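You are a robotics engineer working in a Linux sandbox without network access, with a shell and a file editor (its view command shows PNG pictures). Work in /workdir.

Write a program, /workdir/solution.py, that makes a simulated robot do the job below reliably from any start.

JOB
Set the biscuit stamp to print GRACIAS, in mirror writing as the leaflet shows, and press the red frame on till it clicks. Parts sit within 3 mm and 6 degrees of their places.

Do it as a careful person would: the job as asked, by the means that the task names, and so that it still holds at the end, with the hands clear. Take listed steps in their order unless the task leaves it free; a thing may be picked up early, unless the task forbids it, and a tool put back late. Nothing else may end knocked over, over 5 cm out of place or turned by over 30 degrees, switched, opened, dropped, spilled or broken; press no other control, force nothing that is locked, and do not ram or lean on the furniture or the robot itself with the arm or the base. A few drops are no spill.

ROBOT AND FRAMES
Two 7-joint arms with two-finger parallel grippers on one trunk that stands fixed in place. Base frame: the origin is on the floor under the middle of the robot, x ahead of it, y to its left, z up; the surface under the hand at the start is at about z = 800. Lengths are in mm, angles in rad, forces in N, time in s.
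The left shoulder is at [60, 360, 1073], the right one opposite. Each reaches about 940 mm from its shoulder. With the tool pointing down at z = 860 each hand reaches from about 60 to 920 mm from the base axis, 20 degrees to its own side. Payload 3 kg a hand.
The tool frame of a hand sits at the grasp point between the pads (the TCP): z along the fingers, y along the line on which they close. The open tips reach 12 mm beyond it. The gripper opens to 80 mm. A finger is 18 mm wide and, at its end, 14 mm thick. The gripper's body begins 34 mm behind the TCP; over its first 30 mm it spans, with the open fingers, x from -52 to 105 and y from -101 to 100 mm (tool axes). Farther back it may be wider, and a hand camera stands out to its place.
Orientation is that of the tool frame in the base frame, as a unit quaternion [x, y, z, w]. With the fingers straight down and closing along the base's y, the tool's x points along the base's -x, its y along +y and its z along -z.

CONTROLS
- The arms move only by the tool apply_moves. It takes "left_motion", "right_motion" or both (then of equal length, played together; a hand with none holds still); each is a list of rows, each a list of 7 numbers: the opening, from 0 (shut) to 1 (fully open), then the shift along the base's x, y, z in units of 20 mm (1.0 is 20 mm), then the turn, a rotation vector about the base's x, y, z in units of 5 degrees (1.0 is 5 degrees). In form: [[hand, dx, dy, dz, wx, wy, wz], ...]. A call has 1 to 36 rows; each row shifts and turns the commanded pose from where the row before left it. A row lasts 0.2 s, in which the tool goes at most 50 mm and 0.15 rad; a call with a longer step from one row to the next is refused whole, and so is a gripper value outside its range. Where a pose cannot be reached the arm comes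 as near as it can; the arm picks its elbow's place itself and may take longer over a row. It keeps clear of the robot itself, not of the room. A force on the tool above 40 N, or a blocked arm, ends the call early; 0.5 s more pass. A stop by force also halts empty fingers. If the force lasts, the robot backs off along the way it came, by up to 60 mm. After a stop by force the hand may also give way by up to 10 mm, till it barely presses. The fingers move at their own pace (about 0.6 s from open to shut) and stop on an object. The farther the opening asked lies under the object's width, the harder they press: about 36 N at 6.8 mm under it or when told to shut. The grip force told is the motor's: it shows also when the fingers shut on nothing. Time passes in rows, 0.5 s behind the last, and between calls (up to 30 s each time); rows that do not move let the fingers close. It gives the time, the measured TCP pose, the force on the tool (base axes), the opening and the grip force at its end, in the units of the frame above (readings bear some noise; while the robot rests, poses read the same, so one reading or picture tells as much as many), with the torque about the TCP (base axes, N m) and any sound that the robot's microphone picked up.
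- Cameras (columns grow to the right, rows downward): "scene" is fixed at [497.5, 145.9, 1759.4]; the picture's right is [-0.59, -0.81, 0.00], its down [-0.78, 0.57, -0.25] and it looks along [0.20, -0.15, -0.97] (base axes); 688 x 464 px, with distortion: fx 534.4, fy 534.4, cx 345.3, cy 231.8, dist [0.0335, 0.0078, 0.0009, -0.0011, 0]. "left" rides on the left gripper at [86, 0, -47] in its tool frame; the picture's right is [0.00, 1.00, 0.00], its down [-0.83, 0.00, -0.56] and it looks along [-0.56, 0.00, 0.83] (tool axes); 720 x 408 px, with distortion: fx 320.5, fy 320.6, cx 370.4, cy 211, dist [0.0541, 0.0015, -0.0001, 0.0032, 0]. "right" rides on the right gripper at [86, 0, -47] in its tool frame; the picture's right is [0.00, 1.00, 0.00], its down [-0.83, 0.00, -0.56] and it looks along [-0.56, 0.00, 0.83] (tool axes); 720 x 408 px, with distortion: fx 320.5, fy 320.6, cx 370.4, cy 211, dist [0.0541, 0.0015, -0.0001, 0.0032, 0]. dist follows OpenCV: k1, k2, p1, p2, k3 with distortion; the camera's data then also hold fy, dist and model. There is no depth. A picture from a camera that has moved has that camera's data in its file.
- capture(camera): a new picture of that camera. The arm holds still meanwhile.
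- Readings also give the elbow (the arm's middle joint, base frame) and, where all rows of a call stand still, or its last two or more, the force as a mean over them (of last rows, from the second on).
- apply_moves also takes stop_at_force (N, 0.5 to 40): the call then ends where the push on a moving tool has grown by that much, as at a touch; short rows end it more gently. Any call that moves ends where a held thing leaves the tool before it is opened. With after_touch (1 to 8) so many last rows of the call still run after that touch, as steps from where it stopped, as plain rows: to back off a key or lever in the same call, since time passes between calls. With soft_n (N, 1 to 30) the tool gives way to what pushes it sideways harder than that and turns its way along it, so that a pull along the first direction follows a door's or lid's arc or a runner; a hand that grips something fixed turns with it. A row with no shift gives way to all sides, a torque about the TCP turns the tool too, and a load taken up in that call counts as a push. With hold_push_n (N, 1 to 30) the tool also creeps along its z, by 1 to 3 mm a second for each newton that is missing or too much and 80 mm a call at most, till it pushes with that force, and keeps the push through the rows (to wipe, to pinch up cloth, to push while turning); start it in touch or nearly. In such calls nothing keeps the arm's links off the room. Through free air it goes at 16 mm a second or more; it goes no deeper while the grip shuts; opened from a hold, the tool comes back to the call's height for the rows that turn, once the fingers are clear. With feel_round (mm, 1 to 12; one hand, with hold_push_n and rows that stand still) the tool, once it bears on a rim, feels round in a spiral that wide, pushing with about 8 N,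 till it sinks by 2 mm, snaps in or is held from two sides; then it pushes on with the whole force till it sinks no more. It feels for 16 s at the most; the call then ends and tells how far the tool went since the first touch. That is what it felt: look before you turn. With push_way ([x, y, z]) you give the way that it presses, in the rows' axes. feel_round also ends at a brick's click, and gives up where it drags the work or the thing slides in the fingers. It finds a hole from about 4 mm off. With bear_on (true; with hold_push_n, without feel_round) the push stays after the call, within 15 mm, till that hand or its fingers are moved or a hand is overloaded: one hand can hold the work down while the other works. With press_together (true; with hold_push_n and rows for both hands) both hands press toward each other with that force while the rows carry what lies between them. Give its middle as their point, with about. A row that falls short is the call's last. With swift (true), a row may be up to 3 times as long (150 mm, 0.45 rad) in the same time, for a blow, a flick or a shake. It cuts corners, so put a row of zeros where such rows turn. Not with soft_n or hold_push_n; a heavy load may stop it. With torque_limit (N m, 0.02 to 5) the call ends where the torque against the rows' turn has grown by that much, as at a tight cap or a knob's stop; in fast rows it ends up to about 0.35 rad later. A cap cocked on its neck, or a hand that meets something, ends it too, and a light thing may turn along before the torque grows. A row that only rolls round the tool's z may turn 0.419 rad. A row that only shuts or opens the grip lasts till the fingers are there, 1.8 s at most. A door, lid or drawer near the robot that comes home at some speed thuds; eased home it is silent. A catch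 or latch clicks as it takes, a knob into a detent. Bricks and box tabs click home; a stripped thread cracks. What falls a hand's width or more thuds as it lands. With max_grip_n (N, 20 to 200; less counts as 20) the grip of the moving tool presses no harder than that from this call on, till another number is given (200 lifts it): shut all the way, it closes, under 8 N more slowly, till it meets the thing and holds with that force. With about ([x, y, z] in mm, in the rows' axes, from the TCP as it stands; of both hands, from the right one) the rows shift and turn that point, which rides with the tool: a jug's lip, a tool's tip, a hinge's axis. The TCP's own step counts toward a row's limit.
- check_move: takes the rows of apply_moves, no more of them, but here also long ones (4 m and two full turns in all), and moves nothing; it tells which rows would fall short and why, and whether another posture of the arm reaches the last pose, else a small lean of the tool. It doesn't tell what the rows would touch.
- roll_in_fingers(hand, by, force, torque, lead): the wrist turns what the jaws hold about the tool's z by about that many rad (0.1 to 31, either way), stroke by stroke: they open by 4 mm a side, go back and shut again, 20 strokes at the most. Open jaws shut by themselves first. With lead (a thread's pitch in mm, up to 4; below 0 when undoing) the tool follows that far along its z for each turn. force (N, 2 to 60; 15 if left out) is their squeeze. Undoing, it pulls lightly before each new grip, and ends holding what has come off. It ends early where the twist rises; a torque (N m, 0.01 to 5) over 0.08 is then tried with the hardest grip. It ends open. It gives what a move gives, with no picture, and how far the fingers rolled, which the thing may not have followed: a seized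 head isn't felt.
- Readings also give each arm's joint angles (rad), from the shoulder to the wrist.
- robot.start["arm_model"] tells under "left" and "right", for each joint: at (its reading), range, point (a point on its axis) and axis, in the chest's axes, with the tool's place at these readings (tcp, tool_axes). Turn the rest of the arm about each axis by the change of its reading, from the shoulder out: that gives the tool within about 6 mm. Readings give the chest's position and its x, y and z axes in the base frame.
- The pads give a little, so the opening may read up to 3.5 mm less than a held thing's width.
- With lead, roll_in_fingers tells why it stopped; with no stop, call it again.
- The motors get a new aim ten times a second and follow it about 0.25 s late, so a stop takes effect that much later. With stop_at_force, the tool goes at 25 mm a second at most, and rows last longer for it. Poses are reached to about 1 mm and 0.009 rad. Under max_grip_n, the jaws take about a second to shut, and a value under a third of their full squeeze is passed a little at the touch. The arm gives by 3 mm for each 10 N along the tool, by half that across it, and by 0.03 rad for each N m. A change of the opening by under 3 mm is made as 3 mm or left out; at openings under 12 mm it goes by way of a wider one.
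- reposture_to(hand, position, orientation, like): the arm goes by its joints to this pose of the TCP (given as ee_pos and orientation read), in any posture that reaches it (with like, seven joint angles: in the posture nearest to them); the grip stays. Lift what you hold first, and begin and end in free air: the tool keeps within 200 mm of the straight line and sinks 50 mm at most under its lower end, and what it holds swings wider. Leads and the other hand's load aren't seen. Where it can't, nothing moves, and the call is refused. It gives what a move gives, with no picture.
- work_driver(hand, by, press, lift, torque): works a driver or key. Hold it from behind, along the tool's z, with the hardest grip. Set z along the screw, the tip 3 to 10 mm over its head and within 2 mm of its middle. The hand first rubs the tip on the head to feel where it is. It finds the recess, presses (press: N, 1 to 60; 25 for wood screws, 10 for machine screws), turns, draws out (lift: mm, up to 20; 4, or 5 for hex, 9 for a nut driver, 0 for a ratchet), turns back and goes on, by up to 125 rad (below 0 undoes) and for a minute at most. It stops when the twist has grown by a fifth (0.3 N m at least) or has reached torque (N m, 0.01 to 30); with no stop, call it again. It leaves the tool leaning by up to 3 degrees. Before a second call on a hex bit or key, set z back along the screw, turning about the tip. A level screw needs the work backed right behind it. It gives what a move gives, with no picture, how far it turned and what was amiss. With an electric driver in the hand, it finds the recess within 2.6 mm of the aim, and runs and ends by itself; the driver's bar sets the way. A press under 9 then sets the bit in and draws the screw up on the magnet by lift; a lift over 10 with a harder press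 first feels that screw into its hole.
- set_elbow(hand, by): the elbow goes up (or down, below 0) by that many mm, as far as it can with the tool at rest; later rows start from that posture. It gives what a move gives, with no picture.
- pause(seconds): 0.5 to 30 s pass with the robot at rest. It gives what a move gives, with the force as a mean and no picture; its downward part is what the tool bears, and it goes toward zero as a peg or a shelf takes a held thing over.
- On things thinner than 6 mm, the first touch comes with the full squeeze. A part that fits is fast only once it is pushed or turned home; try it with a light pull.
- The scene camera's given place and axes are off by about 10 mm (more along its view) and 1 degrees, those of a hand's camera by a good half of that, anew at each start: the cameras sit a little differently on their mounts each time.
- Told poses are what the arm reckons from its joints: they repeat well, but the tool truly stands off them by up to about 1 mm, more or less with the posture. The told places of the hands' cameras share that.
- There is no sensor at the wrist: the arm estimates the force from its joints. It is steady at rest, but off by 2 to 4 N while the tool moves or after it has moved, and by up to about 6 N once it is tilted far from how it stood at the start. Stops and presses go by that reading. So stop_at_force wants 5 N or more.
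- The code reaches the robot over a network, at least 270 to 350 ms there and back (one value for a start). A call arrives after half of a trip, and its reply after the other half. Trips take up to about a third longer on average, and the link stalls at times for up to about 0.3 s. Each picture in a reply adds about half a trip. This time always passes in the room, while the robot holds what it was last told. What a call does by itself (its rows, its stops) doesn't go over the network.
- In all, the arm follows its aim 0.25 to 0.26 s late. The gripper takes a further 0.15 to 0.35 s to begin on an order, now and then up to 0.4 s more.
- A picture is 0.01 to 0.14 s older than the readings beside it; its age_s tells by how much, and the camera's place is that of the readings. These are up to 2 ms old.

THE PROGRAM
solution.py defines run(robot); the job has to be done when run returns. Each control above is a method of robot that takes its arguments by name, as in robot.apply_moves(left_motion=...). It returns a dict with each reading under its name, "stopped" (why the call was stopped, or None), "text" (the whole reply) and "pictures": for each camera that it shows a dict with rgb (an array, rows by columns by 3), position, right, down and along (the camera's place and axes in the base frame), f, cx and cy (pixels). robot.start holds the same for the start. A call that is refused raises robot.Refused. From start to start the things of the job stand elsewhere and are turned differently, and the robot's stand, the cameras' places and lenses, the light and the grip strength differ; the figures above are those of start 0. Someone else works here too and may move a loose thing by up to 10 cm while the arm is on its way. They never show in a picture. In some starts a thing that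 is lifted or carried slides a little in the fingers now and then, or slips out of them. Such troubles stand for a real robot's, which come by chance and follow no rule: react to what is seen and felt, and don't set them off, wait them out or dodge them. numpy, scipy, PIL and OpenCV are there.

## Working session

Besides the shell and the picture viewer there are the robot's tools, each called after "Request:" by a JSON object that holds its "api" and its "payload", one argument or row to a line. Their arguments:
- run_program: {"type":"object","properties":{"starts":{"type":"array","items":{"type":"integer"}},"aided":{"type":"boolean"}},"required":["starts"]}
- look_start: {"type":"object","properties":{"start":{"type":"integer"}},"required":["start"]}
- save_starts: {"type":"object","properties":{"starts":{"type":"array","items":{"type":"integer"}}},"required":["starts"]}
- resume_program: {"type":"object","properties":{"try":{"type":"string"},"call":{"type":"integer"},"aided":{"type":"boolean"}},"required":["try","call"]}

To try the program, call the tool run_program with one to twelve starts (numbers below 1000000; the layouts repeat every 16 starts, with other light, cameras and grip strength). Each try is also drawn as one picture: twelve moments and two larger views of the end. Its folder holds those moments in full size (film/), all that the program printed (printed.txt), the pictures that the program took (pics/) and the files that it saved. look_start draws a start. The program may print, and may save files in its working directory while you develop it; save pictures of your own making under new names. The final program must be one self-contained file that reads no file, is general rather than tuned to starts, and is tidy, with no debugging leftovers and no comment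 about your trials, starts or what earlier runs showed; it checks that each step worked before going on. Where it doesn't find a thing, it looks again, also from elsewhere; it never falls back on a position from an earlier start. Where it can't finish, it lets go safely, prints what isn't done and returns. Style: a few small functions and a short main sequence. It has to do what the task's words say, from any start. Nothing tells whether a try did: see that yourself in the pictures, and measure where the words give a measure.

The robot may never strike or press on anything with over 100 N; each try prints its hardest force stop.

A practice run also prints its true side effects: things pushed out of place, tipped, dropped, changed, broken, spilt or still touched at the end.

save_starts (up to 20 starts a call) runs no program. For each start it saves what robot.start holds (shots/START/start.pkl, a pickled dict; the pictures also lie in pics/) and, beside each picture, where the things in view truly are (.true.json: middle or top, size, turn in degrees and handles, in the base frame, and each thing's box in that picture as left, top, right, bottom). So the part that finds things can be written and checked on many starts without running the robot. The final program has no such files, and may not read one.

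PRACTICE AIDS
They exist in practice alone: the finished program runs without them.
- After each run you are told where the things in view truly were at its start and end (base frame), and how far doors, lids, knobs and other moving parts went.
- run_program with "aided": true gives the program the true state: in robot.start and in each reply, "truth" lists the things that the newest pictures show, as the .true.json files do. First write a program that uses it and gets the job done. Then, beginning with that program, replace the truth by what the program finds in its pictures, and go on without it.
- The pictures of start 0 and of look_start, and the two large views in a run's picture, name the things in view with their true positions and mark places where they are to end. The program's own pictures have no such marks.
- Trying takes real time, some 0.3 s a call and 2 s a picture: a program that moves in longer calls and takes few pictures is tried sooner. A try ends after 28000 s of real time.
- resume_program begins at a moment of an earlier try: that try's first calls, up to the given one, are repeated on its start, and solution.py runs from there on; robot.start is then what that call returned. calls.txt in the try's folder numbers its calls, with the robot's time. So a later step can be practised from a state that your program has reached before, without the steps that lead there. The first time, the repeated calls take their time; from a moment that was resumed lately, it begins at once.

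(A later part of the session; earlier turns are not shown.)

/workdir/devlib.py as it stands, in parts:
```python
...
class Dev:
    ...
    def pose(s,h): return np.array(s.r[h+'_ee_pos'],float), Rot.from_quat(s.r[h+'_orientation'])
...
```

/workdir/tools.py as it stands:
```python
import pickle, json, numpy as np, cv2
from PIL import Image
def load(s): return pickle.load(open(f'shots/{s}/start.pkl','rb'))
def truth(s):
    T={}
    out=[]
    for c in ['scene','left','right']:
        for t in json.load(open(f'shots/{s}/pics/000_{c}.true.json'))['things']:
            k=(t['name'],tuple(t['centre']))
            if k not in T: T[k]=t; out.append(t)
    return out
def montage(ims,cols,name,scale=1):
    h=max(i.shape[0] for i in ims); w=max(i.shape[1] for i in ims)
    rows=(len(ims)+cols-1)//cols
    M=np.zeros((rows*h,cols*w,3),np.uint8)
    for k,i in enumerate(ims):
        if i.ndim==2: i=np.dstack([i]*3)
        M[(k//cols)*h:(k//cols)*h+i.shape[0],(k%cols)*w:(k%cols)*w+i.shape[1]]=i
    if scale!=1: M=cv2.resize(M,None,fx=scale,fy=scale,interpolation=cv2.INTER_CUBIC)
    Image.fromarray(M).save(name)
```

View /workdir/v/a.png

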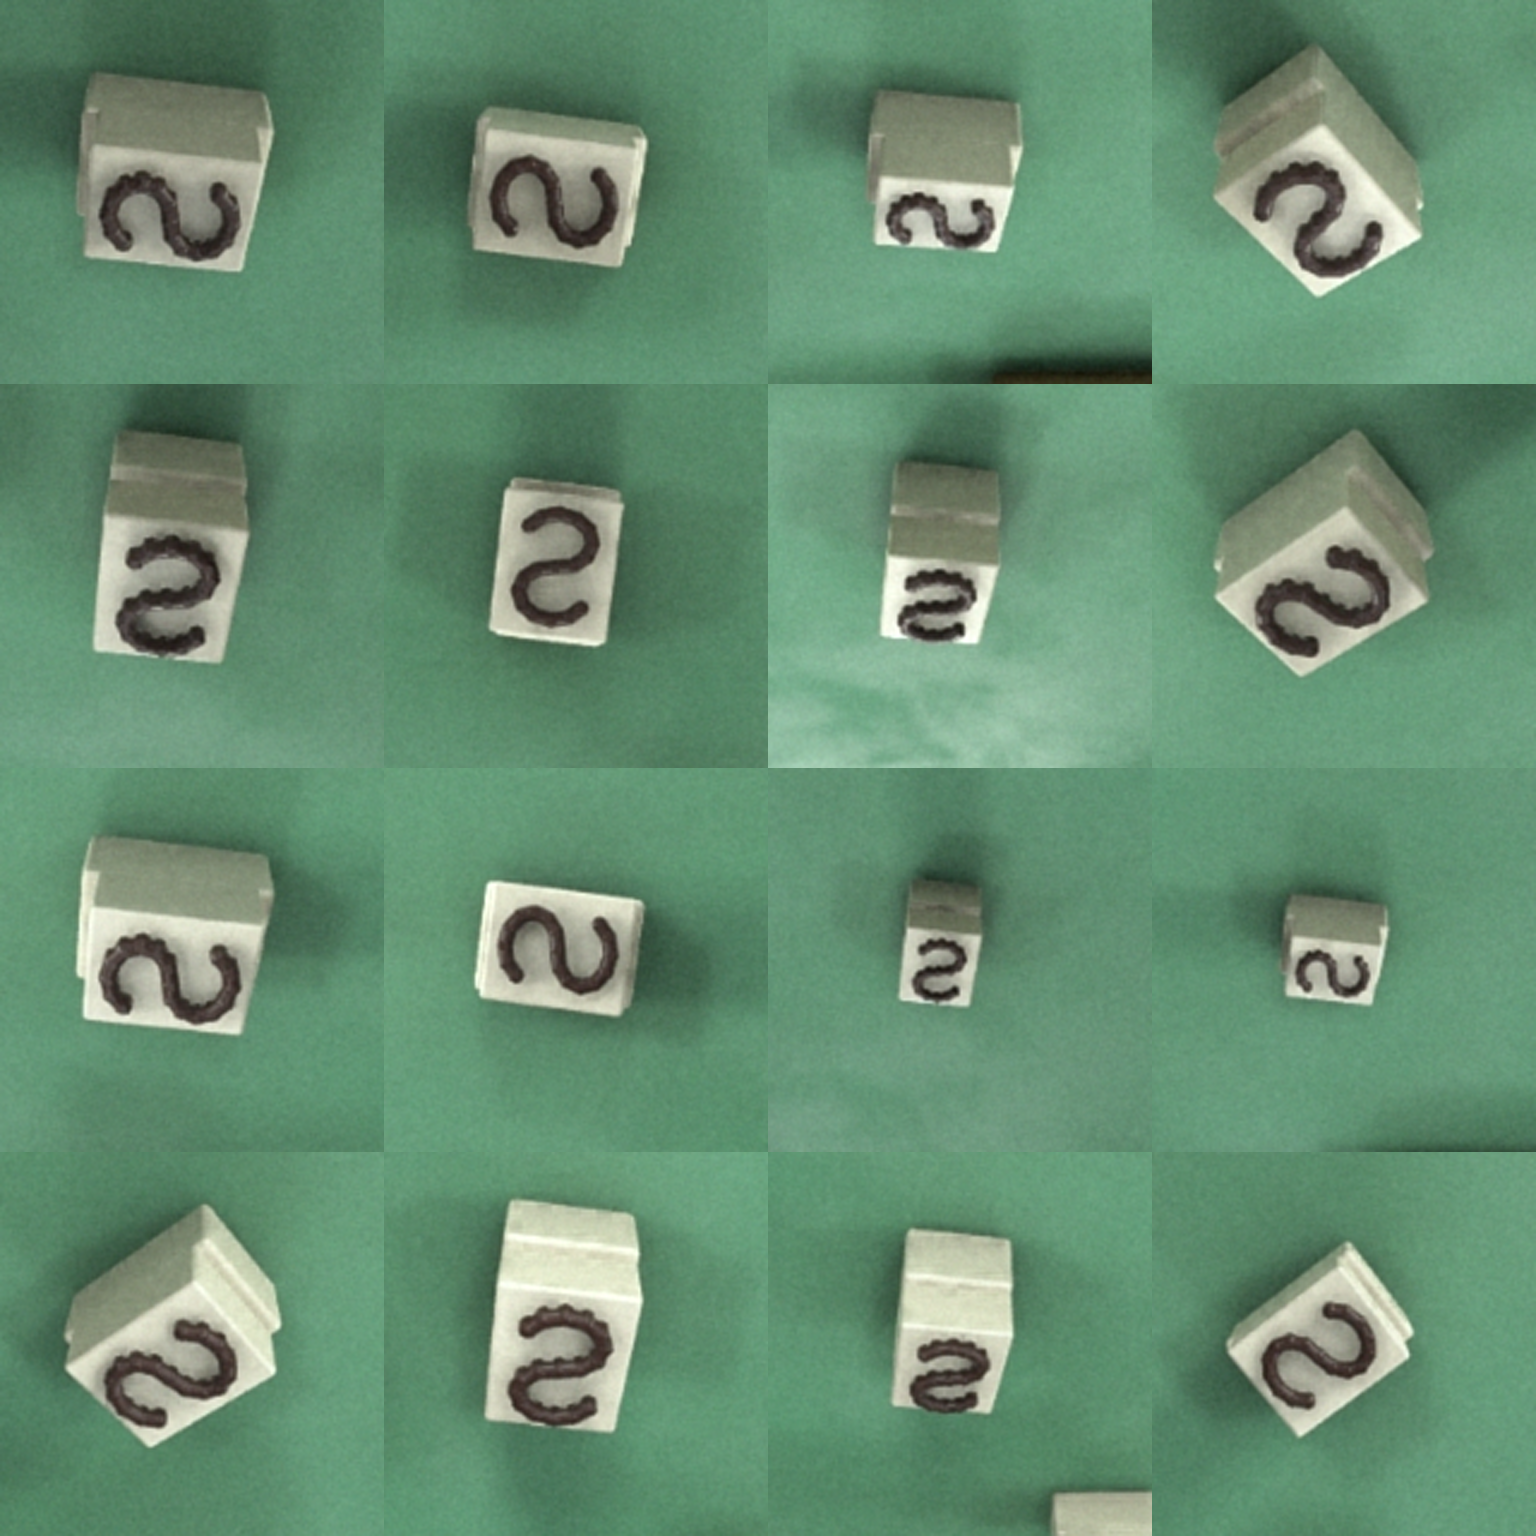

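View /workdir/v/b.png

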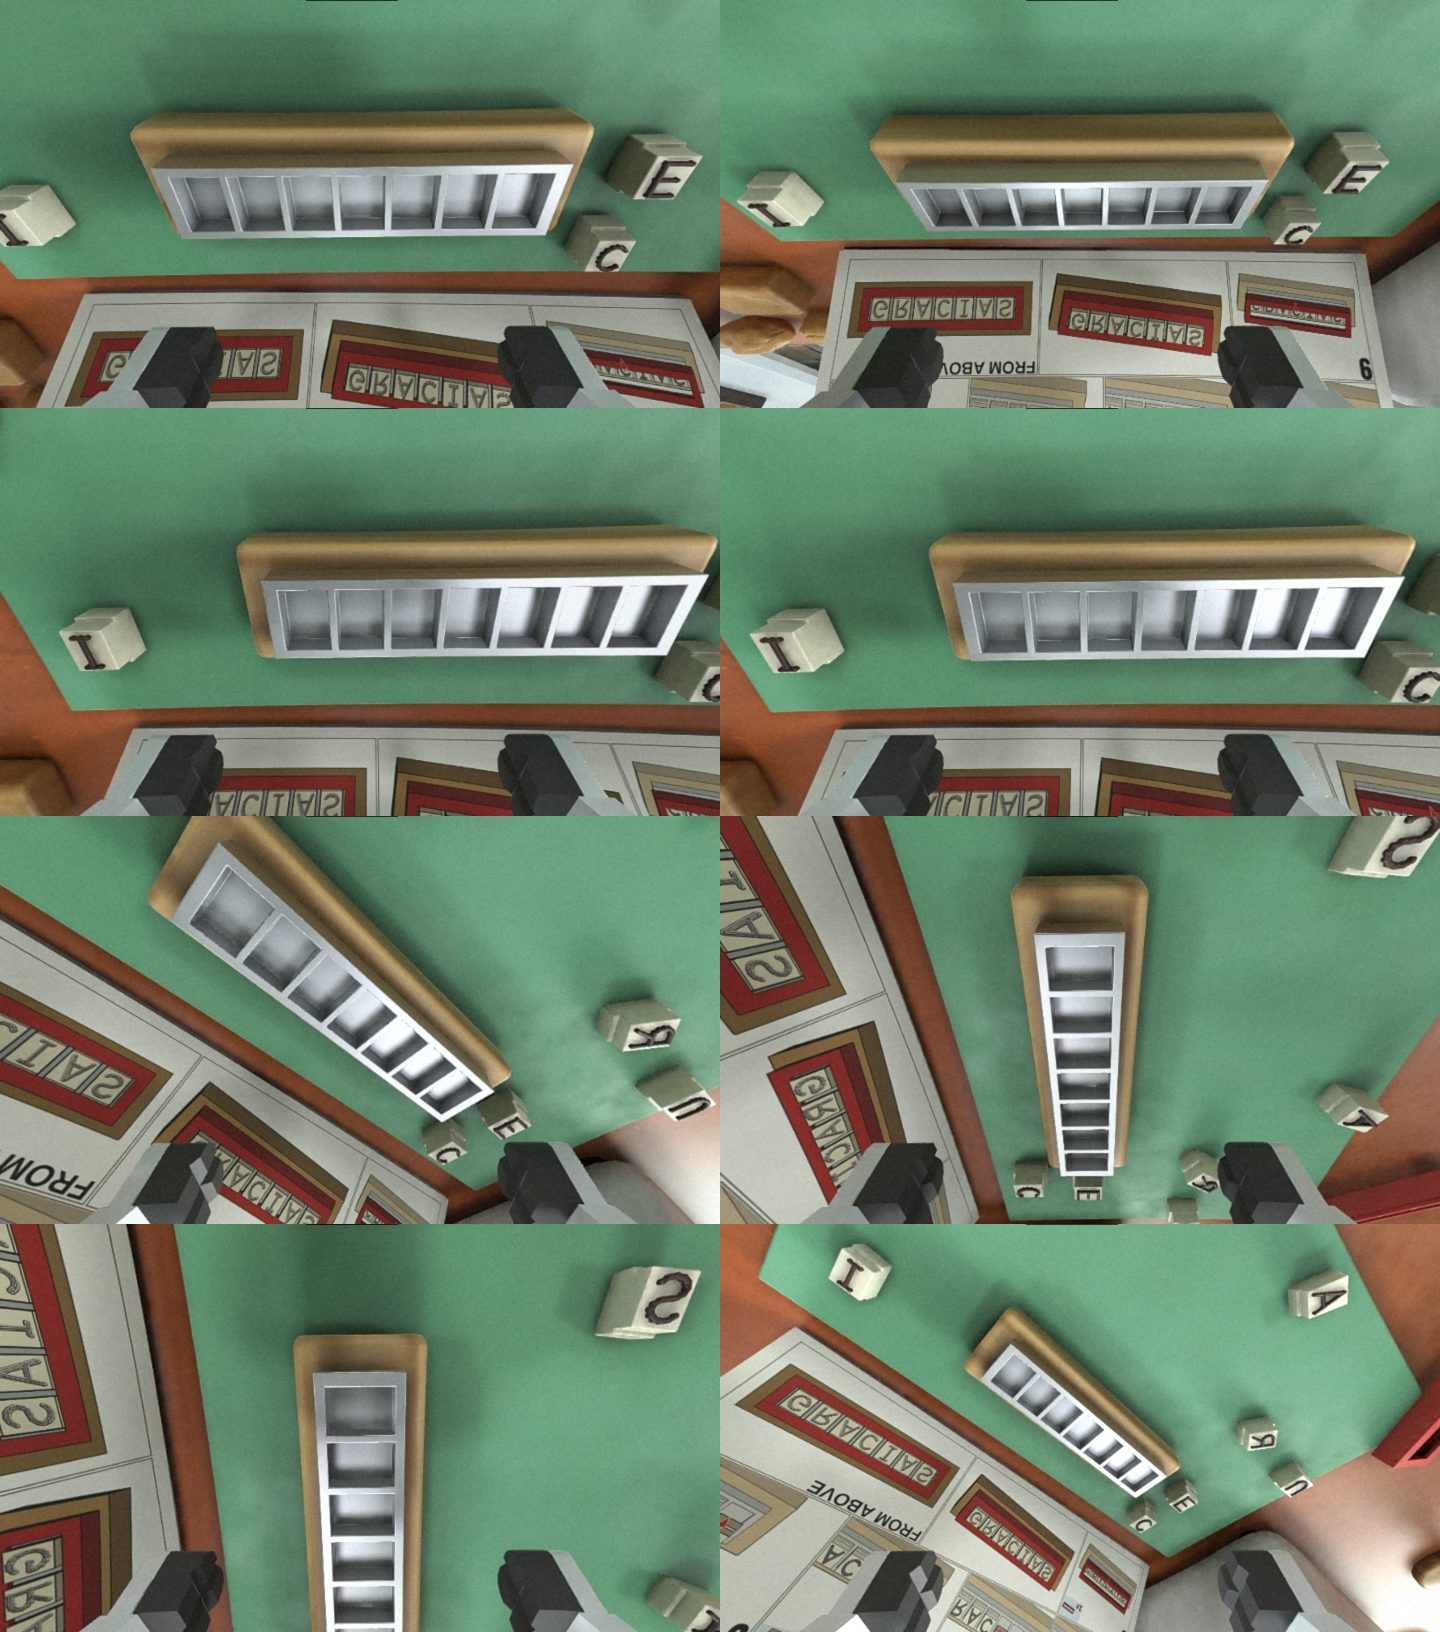

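View /workdir/v/c.png

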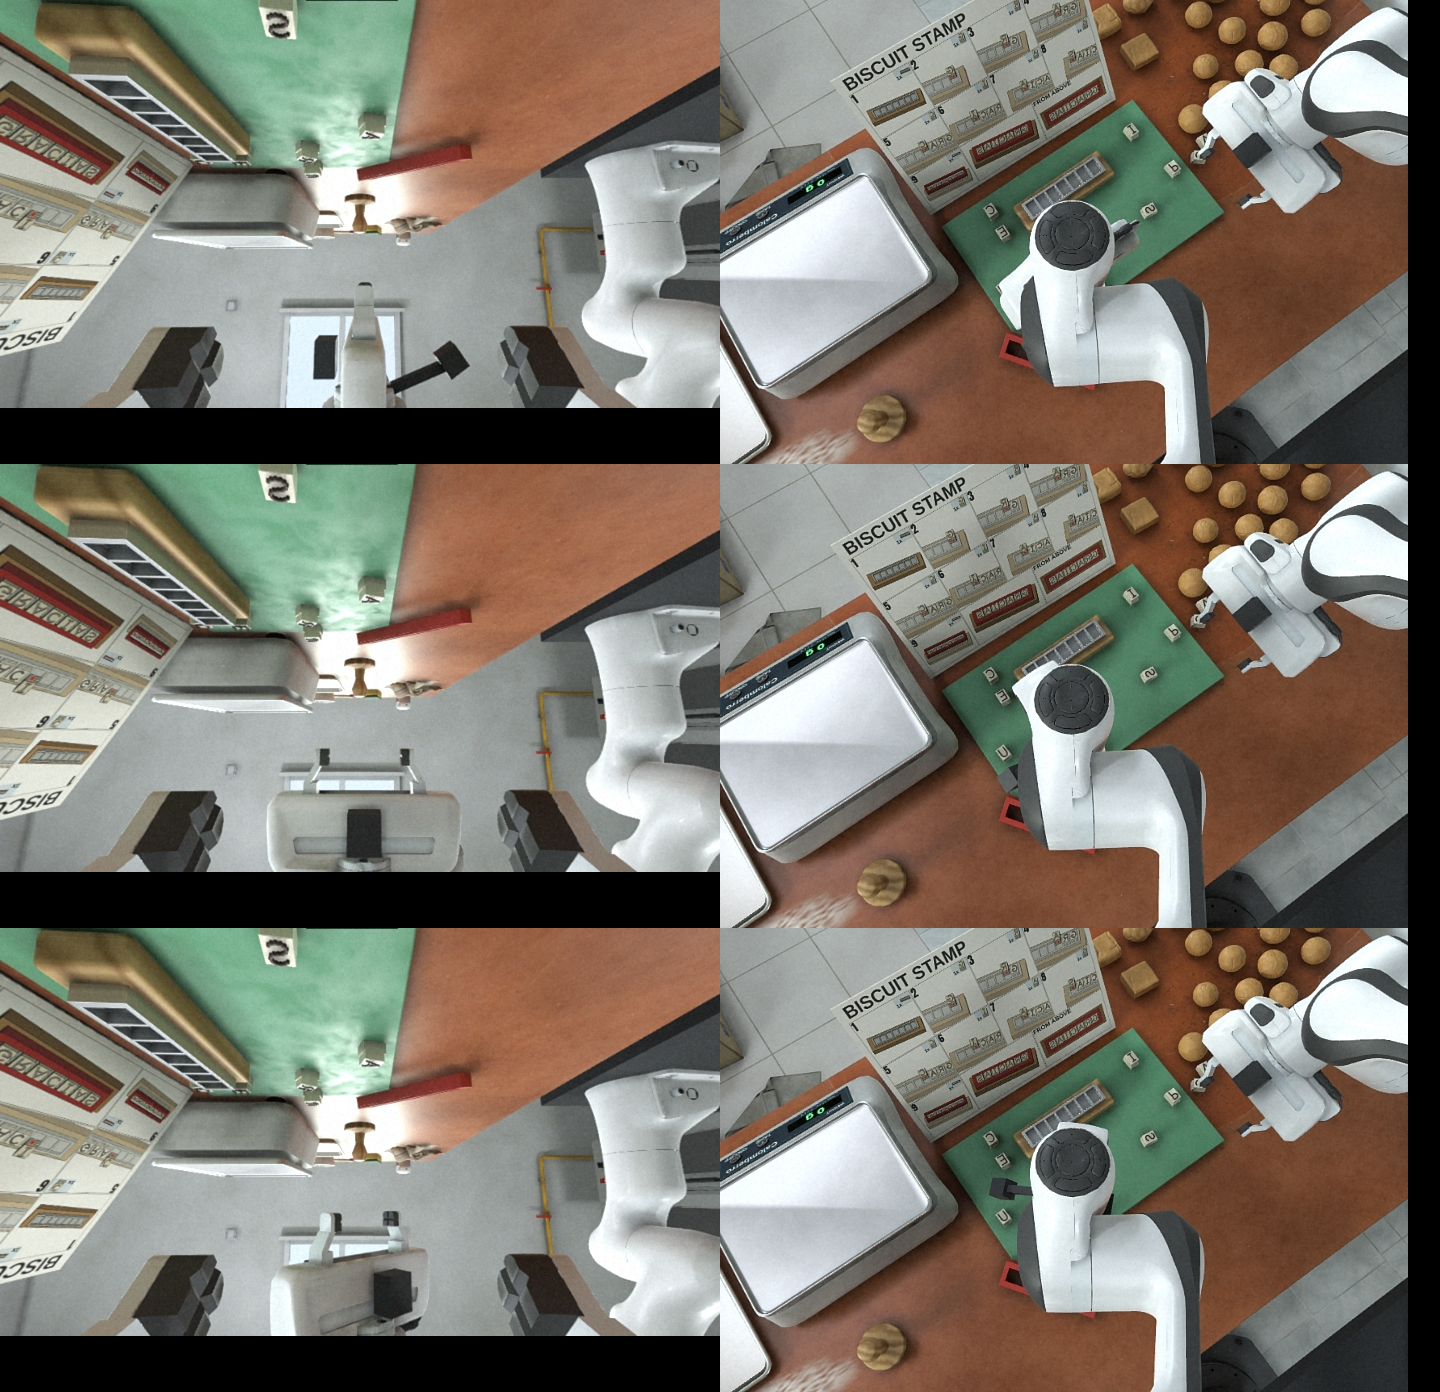

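View /workdir/v/d.png

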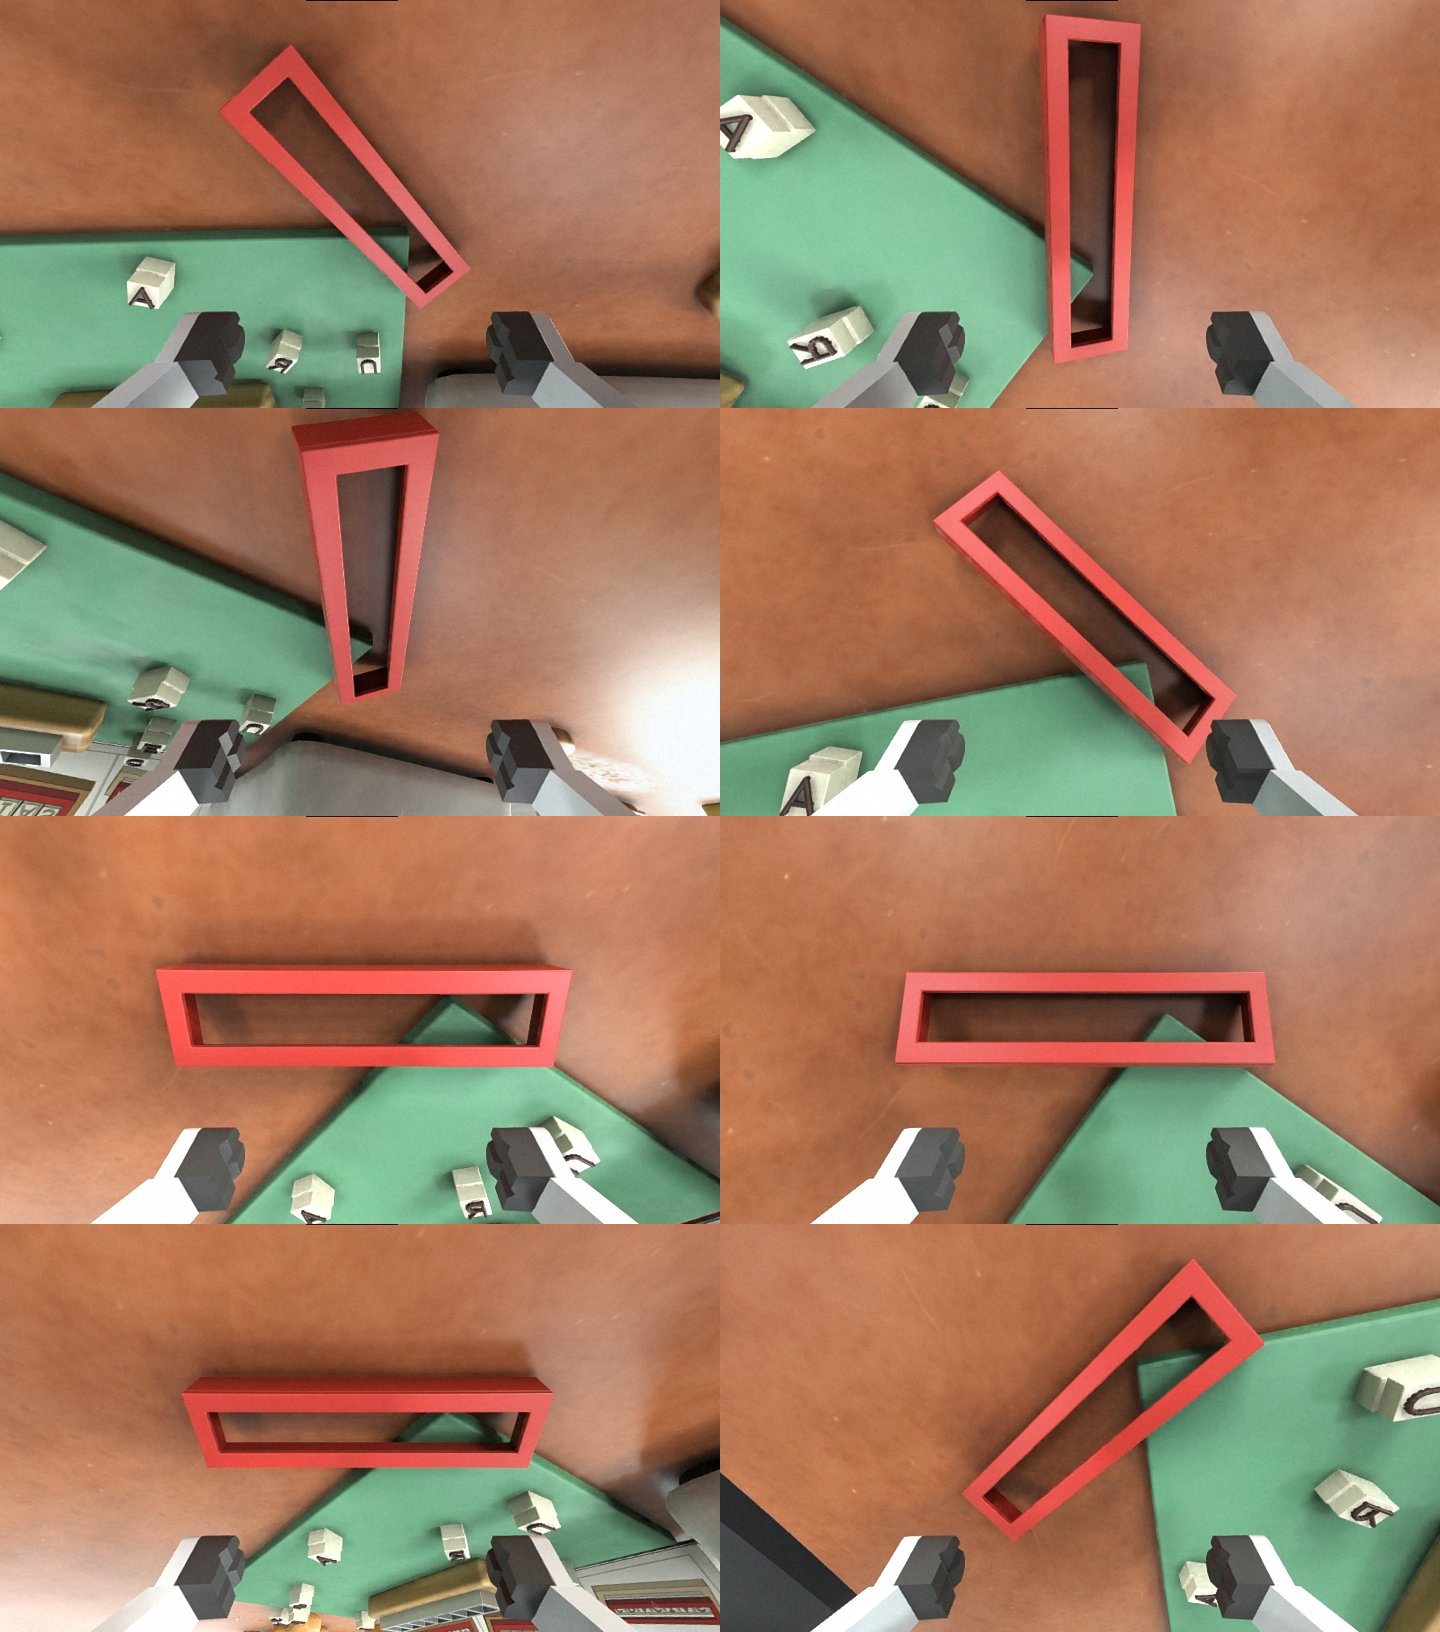

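```bash
cd /workdir
cat > meas.py <<'E'
import numpy as np, cv2, pickle
from scipy.spatial.transform import Rotation as Rot
from scipy.optimize import least_squares
from scipy.ndimage import map_coordinates
from tools import *
class V:
    def __init__(s,pic):
        s.rgb=pic['rgb']; s.p0=np.array(pic['position'],float)
        M=np.array([pic['right'],pic['down'],pic['along']],float).T
        u,_,vt=np.linalg.svd(M); s.R0=u@vt
        s.f=np.array([pic['f'],pic['fy']]); s.c=np.array([pic['cx'],pic['cy']]); s.k=np.array(pic['dist'])
        s.img=cv2.GaussianBlur(s.rgb.astype(np.float32),(0,0),0.6)
    def cam(s,d): return s.R0@Rot.from_rotvec(d[3:]).as_matrix(), s.p0+s.R0@d[:3]
    def proj(s,X,d):
        R,p=s.cam(d); Y=(X-p)@R; x=Y[:,0]/Y[:,2]; y=Y[:,1]/Y[:,2]
        k1,k2,p1,p2,k3=s.k; r2=x*x+y*y; g=1+r2*(k1+r2*(k2+r2*k3))
        return np.c_[x*g+2*p1*x*y+p2*(r2+2*x*x), y*g+p1*(r2+2*y*y)+2*p2*x*y]*s.f+s.c
def box_edges(lo,hi):
    E=[]
    for a in range(3):
        b,c=(a+1)%3,(a+2)%3
        for u in (lo[b],hi[b]):
            for v in (lo[c],hi[c]):
                p=np.zeros(3);q=np.zeros(3);p[a]=lo[a];q[a]=hi[a];p[b]=q[b]=u;p[c]=q[c]=v;E.append((p,q))
    return E
def rect(x0,x1,y0,y1,z):
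    c=[np.array(p,float) for p in [(x0,y0,z),(x1,y0,z),(x1,y1,z),(x0,y1,z)]]
    return [(c[i],c[(i+1)%4]) for i in range(4)]
def hidden(P,eye,boxes,eps=0.15):
    d=eye-P; h=np.zeros(len(P),bool)
    for lo,hi in boxes:
        with np.errstate(all='ignore'):
            a=(np.array(lo)+eps-P)/d; b=(np.array(hi)-eps-P)/d
        t0=np.minimum(a,b).max(1); t1=np.maximum(a,b).min(1)
        h|=(t1>np.maximum(t0,0))&(t0<1)
    return h
def samples(E,n=8):
    t=np.linspace(.15,.85,n)[:,None]
    P=np.concatenate([p+(q-p)*t for p,q in E]); T=np.concatenate([np.tile((q-p)/np.linalg.norm(q-p),(n,1)) for p,q in E])
    return P,T
def search(v,u,nrm,rad):
    s=np.arange(-rad-1,rad+1.01,0.5); tan=np.c_[-nrm[:,1],nrm[:,0]]
    prof=0
    for o in (-1.5,0,1.5):
        Q=(u+tan*o)[:,None,:]+nrm[:,None,:]*s[None,:,None]
        prof=prof+np.stack([map_coordinates(v.img[...,c],[Q[...,1],Q[...,0]],order=1,mode='nearest') for c in range(3)],-1)/3
    g=np.linalg.norm(prof[:,2:]-prof[:,:-2],axis=2); s=s[1:-1]
    pk=(g[:,1:-1]>=g[:,:-2])&(g[:,1:-1]>=g[:,2:])
    sc=np.where(pk,np.minimum(g[:,1:-1],25)*np.exp(-.5*(s[1:-1]/rad)**2*2),0); i=sc.argmax(1)+1; r=np.arange(len(u))
    a,b,c=g[r,i-1],g[r,i],g[r,i+1]
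    off=s[i]+0.25*(a-c)/np.minimum(a-2*b+c,-1e-6)
    return off,np.where(sc.max(1)>0,b,0)
def fit(model,dims,pose,views,d,free_dims,rads=(8,5,3,2,1.5,1.5),free_cam=True,n=8,perview=False):
    dims=dict(dims); names=list(free_dims); pv=np.zeros((len(views),3))
    for rad in rads:
        E,B=model(dims); P,T=samples(E,n); R=Rot.from_rotvec(pose[3:]).as_matrix(); obs=[]
        for k,v in enumerate(views):
            X=P@R.T+pose[:3]+pv[k]; eye=R.T@(v.cam(d)[1]-pose[:3])
            u=v.proj(X,d); t=v.proj(X+T@R.T*.1,d)-u; L=np.linalg.norm(t,axis=1); nrm=np.c_[t[:,1],-t[:,0]]/L[:,None]
            ok=~hidden(P,eye,B)&(u[:,0]>8)&(u[:,0]<712)&(u[:,1]>8)&(u[:,1]<300)
            idx=np.nonzero(ok)[0]; off,st=search(v,u[idx],nrm[idx],rad); g=st>5
            obs.append((idx[g],(u[idx]+nrm[idx]*off[:,None])[g],nrm[idx][g]))
        def res(x):
            dm=dict(dims); dm.update(zip(names,x[12:12+len(names)])); P,_=samples(model(dm)[0],n)
            X=P@Rot.from_rotvec(x[3:6]).as_matrix().T+x[:3]; dd=x[6:12] if free_cam else d
            pp=x[12+len(names):].reshape(-1,3) if perview else pv
            return np.concatenate([((v.proj(X[i]+pp[k],dd)-u)*nr).sum(1) for k,(v,(i,u,nr)) in enumerate(zip(views,obs))]+[x[6:9]/20,x[9:12]/.05,pp.ravel()/.3])
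        x=least_squares(res,np.r_[pose,d,[dims[k] for k in names],pv.ravel() if perview else []],loss='cauchy',f_scale=max(.3,rad/4),x_scale='jac',max_nfev=15)
        r=x.fun; x=x.x; pose=x[:6]
        if free_cam: d=x[6:12]
        dims.update(zip(names,x[12:12+len(names)]))
        if perview: pv=x[12+len(names):].reshape(-1,3)
    print('n',len(r),'med',np.median(abs(r)).round(3),'pose',pose[:3].round(2),Rot.from_rotvec(pose[3:]).as_euler('ZYX',degrees=True).round(2),'cam',d[:3].round(2),np.degrees(d[3:]).round(2))
    print({k:round(float(v),2) for k,v in dims.items()})
    if perview: print(pv.round(2).tolist())
    return dims,pose,d,pv
def draw(v,model,dims,pose,d,sc=2,pv=0):
    E,B=model(dims); P,T=samples(E,10); R=Rot.from_rotvec(pose[3:]).as_matrix()
    u=v.proj(P@R.T+pose[:3]+pv,d)[~hidden(P,R.T@(v.cam(d)[1]-pose[:3]),B)]
    im=cv2.resize(v.rgb,None,fx=sc,fy=sc,interpolation=cv2.INTER_CUBIC)
    for p in u: cv2.circle(im,tuple(np.round((p+.5)*sc-.5).astype(int)),1,(255,0,255),-1)
    lo=np.maximum(u.min(0)-10,0); hi=u.max(0)+10
    return im[int(lo[1]*sc):int(hi[1]*sc),int(lo[0]*sc):int(hi[0]*sc)]
def block(m):
    L,W,px,py,pit,H,D=m['L']/2,m['W']/2,m['px']/2,m['py']/2,m['pitch'],m['H'],m['D']
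    E=rect(-L,L,-W,W,0); B=[((-L,-W,-H),(L,-py,0)),((-L,py,-H),(L,W,0)),((-95,-28,-39),(95,28,-H))]
    for i in range(-3,4): E+=rect(i*pit-px,i*pit+px,-py,py,0)
    for i in range(-3,3): B.append(((i*pit+px,-W,-H),((i+1)*pit-px,W,0)))
    B+=[((-L,-W,-H),(-3*pit-px,W,0)),((3*pit+px,-W,-H),(L,W,0))]
    if m.get('more'):
        E+=rect(-L,L,-W,W,-H)
        for i in range(-3,4): E+=rect(i*pit-px,i*pit+px,-py,py,-D)
    return E,B
def tile(m):
    x,y,Y,H,h=m['x']/2,m['y']/2,m['Y']/2,m['H'],m['h']
    B=[((-x,-Y,-H),(x,Y,h-H)),((-x,-y,h-H),(x,y,0))]
    E=rect(-x,x,-y,y,0)+rect(-x,x,-Y,Y,-H); A=np.array
    for s in(-1,1):
        E.append((A([-x,s*Y,h-H]),A([x,s*Y,h-H])))
        for t in (-1,1): E+=[(A([t*x,s*Y,-H]),A([t*x,s*Y,h-H])),(A([t*x,s*y,h-H]),A([t*x,s*y,0]))]
    return E,B
def frame(m):
    L,W,H,l,w=m['L']/2,m['W']/2,m['H'],m['l']/2,m['w']/2
    E=box_edges((-L,-W,-H),(L,W,0))+rect(-l,l,-w,w,0)
    B=[((-L,-W,-H),(L,-w,0)),((-L,w,-H),(L,W,0)),((-L,-W,-H),(-l,W,0)),((l,-W,-H),(L,W,0))]
    return E,B
E
cat > m1.py <<'E'
from meas import *
L=pickle.load(open('runs/003_start0/log.pkl','rb'))
vt=[V(l['pic']) for l in L if l['tag']=='tile']; vb=[V(l['pic']) for l in L if l['tag']=='block']
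m,p,d,_=fit(tile,dict(x=18,y=22,Y=26,H=22,h=12),np.r_[648,-125,834,0,0,np.radians(-7)],vt,np.zeros(6),[],rads=(16,12,8,5))
m,p,d,pv=fit(tile,m,p,vt,d,m,rads=(4,3,2,2),perview=True)
ims=[draw(vt[i],tile,m,p,d,4,pv[i]) for i in (0,3,4,13)]
m,p,d,_=fit(block,dict(L=161,W=35,px=19.5,py=27.5,pitch=22,H=16,D=12),np.r_[766,-18,851,0,0,np.radians(-89)],vb,d,['L','W'],rads=(5,4,3),free_cam=False)
m,p,d,pv=fit(block,m,p,vb,d,['L','W','px','py'],rads=(3,2,2,1.5),perview=True)
montage(ims,4,'v/a.png')
montage([draw(vb[i],block,m,p,d,3,pv[i]) for i in (0,3)],1,'v/b.png')
pickle.dump((m,p,d,pv),open('m1.pkl','wb'))
E
python3 m1.py
```

```text
n 1564 med 0.444 pose [ 650.06 -125.71  833.66] [-6.69 -0.22  0.41] cam [2.23 1.6  2.74] [-0.12  0.52 -0.42]
{'x': 18.0, 'y': 22.0, 'Y': 26.0, 'H': 22.0, 'h': 12.0}
n 1553 med 0.252 pose [ 650.08 -125.72  833.21] [-6.98 -0.02  0.53] cam [2.21 1.49 2.94] [-0.14  0.54 -0.22]
{'x': 18.19, 'y': 21.86, 'Y': 26.37, 'H': 20.66, 'h': 10.95}
[[-0.06, 0.23, 0.03], [0.19, 0.02, -0.03], [-0.06, -0.01, -0.04], [0.03, 0.0, -0.01], [0.06, 0.01, 0.31], [-0.21, -0.05, 0.06], [0.09, -0.01, -0.01], [-0.09, 0.15, 0.0], [0.07, 0.1, -0.22], [-0.02, -0.37, 0.04], [-0.09, -0.09, -0.02], [0.05, -0.06, -0.03], [0.12, -0.22, -0.0], [0.03, -0.03, 0.64], [-0.04, 0.03, 0.29], [-0.09, 0.07, -0.11]]
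n 2485 med 0.44 pose [767.41 -18.91 851.21] [-89.04  -0.14  -0.54] cam [2.21 1.49 2.94] [-0.14  0.54 -0.22]
{'L': 163.57, 'W': 35.43, 'px': 19.5, 'py': 27.5, 'pitch': 22.0, 'H': 16.0, 'D': 12.0}
n 2499 med 0.18 pose [767.71 -18.88 850.26] [-8.927e+01 -2.000e-02 -6.000e-02] cam [1.85 0.83 5.37] [-0.29  0.63  0.05]
{'L': 161.97, 'W': 34.92, 'px': 19.1, 'py': 26.98, 'pitch': 22.0, 'H': 16.0, 'D': 12.0}
[[0.03, 0.29, 0.06], [0.33, -0.37, 0.01], [-0.37, 0.1, 0.43], [-0.01, 0.01, 0.28], [0.08, -0.02, -0.1], [-0.0, -0.04, -0.01], [-0.14, 0.07, 0.5], [-0.04, -0.05, -0.12], [0.04, -0.22, -0.03], [0.04, -0.03, -0.02], [-0.13, 0.08, 0.45]]
```

View /workdir/v/b.png

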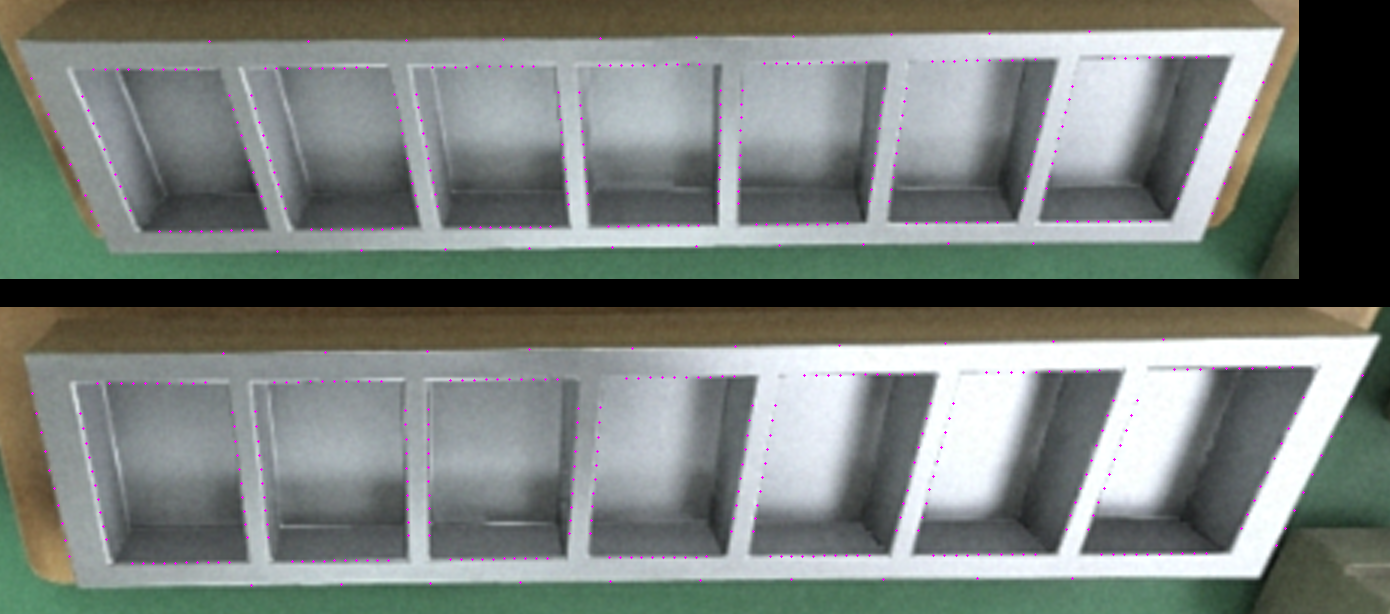

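View /workdir/v/a.png

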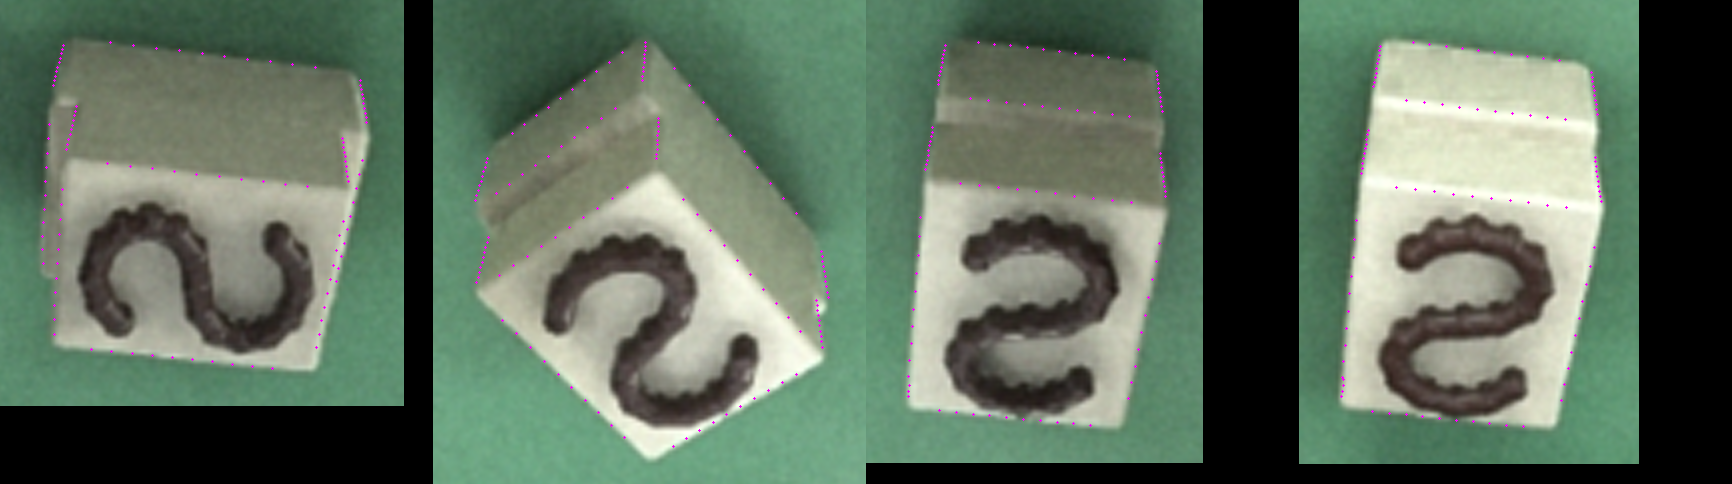

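```bash
cd /workdir; cat > m2.py <<'E'
from meas import *
L=pickle.load(open('runs/003_start0/log.pkl','rb'))
vb=[V(l['pic']) for l in L if l['tag']=='block']; vf=[V(l['pic']) for l in L if l['tag']=='frame']
m,p,d,pv=pickle.load(open('m1.pkl','rb'))
m,p,d,pv=fit(block,m,p,vb,d,['L','W','px','py','pitch'],rads=(3,2,1.5,1.5),perview=True)
d=np.r_[2.21,1.49,2.94,np.radians([-.14,.54,-.1])]
m,p,d,pv=fit(block,m,p,vb,d,['L','W','px','py','pitch'],rads=(3,2,1.5,1.5),perview=True,free_cam=False)
for D in (9,11,13):
  m['more']=1; m['D']=D; m['H']=D+4
  m2,p,d,pv=fit(block,m,p,vb,d,['D','H'],rads=(3,2,1.5,),perview=True,free_cam=False)
im=[draw(vb[i],block,m2,p,d,3,pv[i]) for i in (0,)]
# frame (left cam)
best=None
R=Rot.from_euler('ZYX',[37,-5,16],degrees=True)
for s in (1,-1):
  R=Rot.from_euler('ZYX',[37,-3,16*s],degrees=True)
  m,p,d,_=fit(frame,dict(L=171,W=44,H=19.5,l=152,w=23),np.r_[np.array([533,171,816])+R.apply([0,0,10]),R.as_rotvec()],vf,np.zeros(6),[],rads=(16,12,8,5))
  m,p,d,pv=fit(frame,m,p,vf,d,m,rads=(5,3,2,2),perview=True)
  im.append(draw(vf[4],frame,m,p,d,3,pv[4]))
montage(im,1,'v/b.png',.8)
E
python3 m2.py
```

```text
n 2493 med 0.168 pose [767.73 -18.91 849.86] [-89.31   0.    -0.15] cam [1.83 0.59 6.02] [-0.3   0.63  0.1 ]
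{'L': 161.66, 'W': 34.9, 'px': 19.01, 'py': 26.98, 'pitch': 21.96, 'H': 16.0, 'D': 12.0}
[[0.06, 0.31, 0.01], [0.45, -0.34, 0.01], [-0.39, 0.04, 0.42], [-0.01, -0.03, 0.23], [0.07, 0.02, -0.11], [0.01, -0.04, -0.04], [-0.1, 0.06, 0.05], [-0.07, -0.04, -0.03], [0.03, -0.18, 0.04], [0.03, -0.01, 0.01], [-0.03, 0.07, -0.18]]
n 2459 med 0.198 pose [767.51 -18.97 851.15] [-89.21  -0.21  -0.19] cam [2.21 1.49 2.94] [-0.14  0.54 -0.1 ]
{'L': 163.57, 'W': 35.36, 'px': 19.22, 'py': 27.34, 'pitch': 22.21, 'H': 16.0, 'D': 12.0}
[[-0.13, 0.51, 0.21], [-0.01, -0.17, -0.07], [0.87, -0.04, -1.83], [-0.15, 0.59, 0.54], [-0.06, -0.13, 0.01], [0.05, 0.05, 0.01], [-0.13, 0.93, 0.17], [0.19, -0.01, -0.95], [0.37, -0.26, -1.38], [0.19, 0.19, -0.49], [0.29, 0.06, -0.31]]
n 3568 med 0.249 pose [767.49 -18.89 851.13] [-89.2   -0.17  -0.29] cam [2.21 1.49 2.94] [-0.14  0.54 -0.1 ]
{'L': 163.57, 'W': 35.36, 'px': 19.22, 'py': 27.34, 'pitch': 22.21, 'H': 12.3, 'D': 9.48, 'more': 1.0}
[[-0.1, 0.4, 0.21], [-0.0, -0.27, -0.01], [-0.54, 0.66, 0.72], [-0.13, 0.48, 0.58], [0.0, -0.22, 0.01], [0.04, 0.0, 0.0], [-0.11, 0.89, 0.01], [0.34, -0.05, -1.19], [0.46, -0.36, -1.46], [0.15, 0.18, -0.37], [0.27, 0.02, -0.14]]
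n 3551 med 0.254 pose [767.51 -18.86 851.11] [-89.18  -0.15  -0.28] cam [2.21 1.49 2.94] [-0.14  0.54 -0.1 ]
{'L': 163.57, 'W': 35.36, 'px': 19.22, 'py': 27.34, 'pitch': 22.21, 'H': 12.33, 'D': 9.57, 'more': 1.0}
[[-0.11, 0.37, 0.24], [0.01, -0.31, -0.01], [-0.54, 0.63, 0.72], [-0.13, 0.45, 0.56], [-0.0, -0.26, 0.01], [0.02, -0.01, -0.01], [-0.14, 0.86, 0.02], [0.34, -0.08, -1.18], [0.46, -0.4, -1.48], [0.09, 0.16, -0.27], [0.24, 0.03, -0.04]]
n 3317 med 0.249 pose [767.48 -18.84 851.18] [-89.21  -0.19  -0.44] cam [2.21 1.49 2.94] [-0.14  0.54 -0.1 ]
{'L': 163.57, 'W': 35.36, 'px': 19.22, 'py': 27.34, 'pitch': 22.21, 'H': 18.44, 'D': 12.84, 'more': 1.0}
[[-0.1, 0.39, 0.24], [-0.01, -0.31, -0.09], [-0.52, 0.63, 0.68], [-0.1, 0.44, 0.51], [-0.06, -0.26, 0.01], [0.09, -0.01, -0.09], [-0.06, 0.84, 0.03], [0.19, -0.12, -0.99], [0.29, -0.4, -1.26], [0.11, 0.1, -0.32], [0.25, 0.03, 0.05]]
n 593 med 1.058 pose [531.07 172.56 826.55] [38.75  0.16 -8.67] cam [-1.58  2.82 -7.8 ] [ 0.05  1.06 -1.76]
{'L': 171.0, 'W': 44.0, 'H': 19.5, 'l': 152.0, 'w': 23.0}
n 732 med 0.168 pose [530.54 173.55 824.79] [ 36.63  -0.05 -17.23] cam [ 2.13 -0.34 -6.71] [-0.85 -0.03  0.19]
{'L': 169.91, 'W': 43.39, 'H': 19.25, 'l': 153.83, 'w': 24.18}
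[[0.03, 0.08, -0.03], [0.12, -0.07, -0.01], [-0.11, -0.41, -0.06], [-0.01, -0.06, 0.03], [0.02, 0.33, -0.05], [-0.0, 0.06, -0.3], [0.18, -0.0, 0.04], [-0.06, 0.4, 0.31], [-0.09, -0.06, 0.14]]
n 721 med 0.6 pose [530.9  173.5  825.15] [ 36.3    0.47 -16.68] cam [ 3.79  2.55 -7.8 ] [-0.03 -0.59  0.15]
{'L': 171.0, 'W': 44.0, 'H': 19.5, 'l': 152.0, 'w': 23.0}
n 679 med 0.16 pose [530.67 173.72 824.56] [ 36.69   0.06 -17.18] cam [ 2.46  0.23 -8.94] [-0.68 -0.07  0.1 ]
{'L': 172.63, 'W': 44.08, 'H': 19.63, 'l': 153.71, 'w': 24.56}
[[0.04, 0.09, -0.07], [-0.05, -0.0, -0.02], [-0.07, -0.14, 0.08], [-0.06, -0.03, -0.02], [0.05, -0.0, -0.02], [0.07, -0.02, -0.28], [0.3, -0.41, 0.07], [-0.17, 0.04, 0.65], [0.55, 0.15, 0.03]]
```

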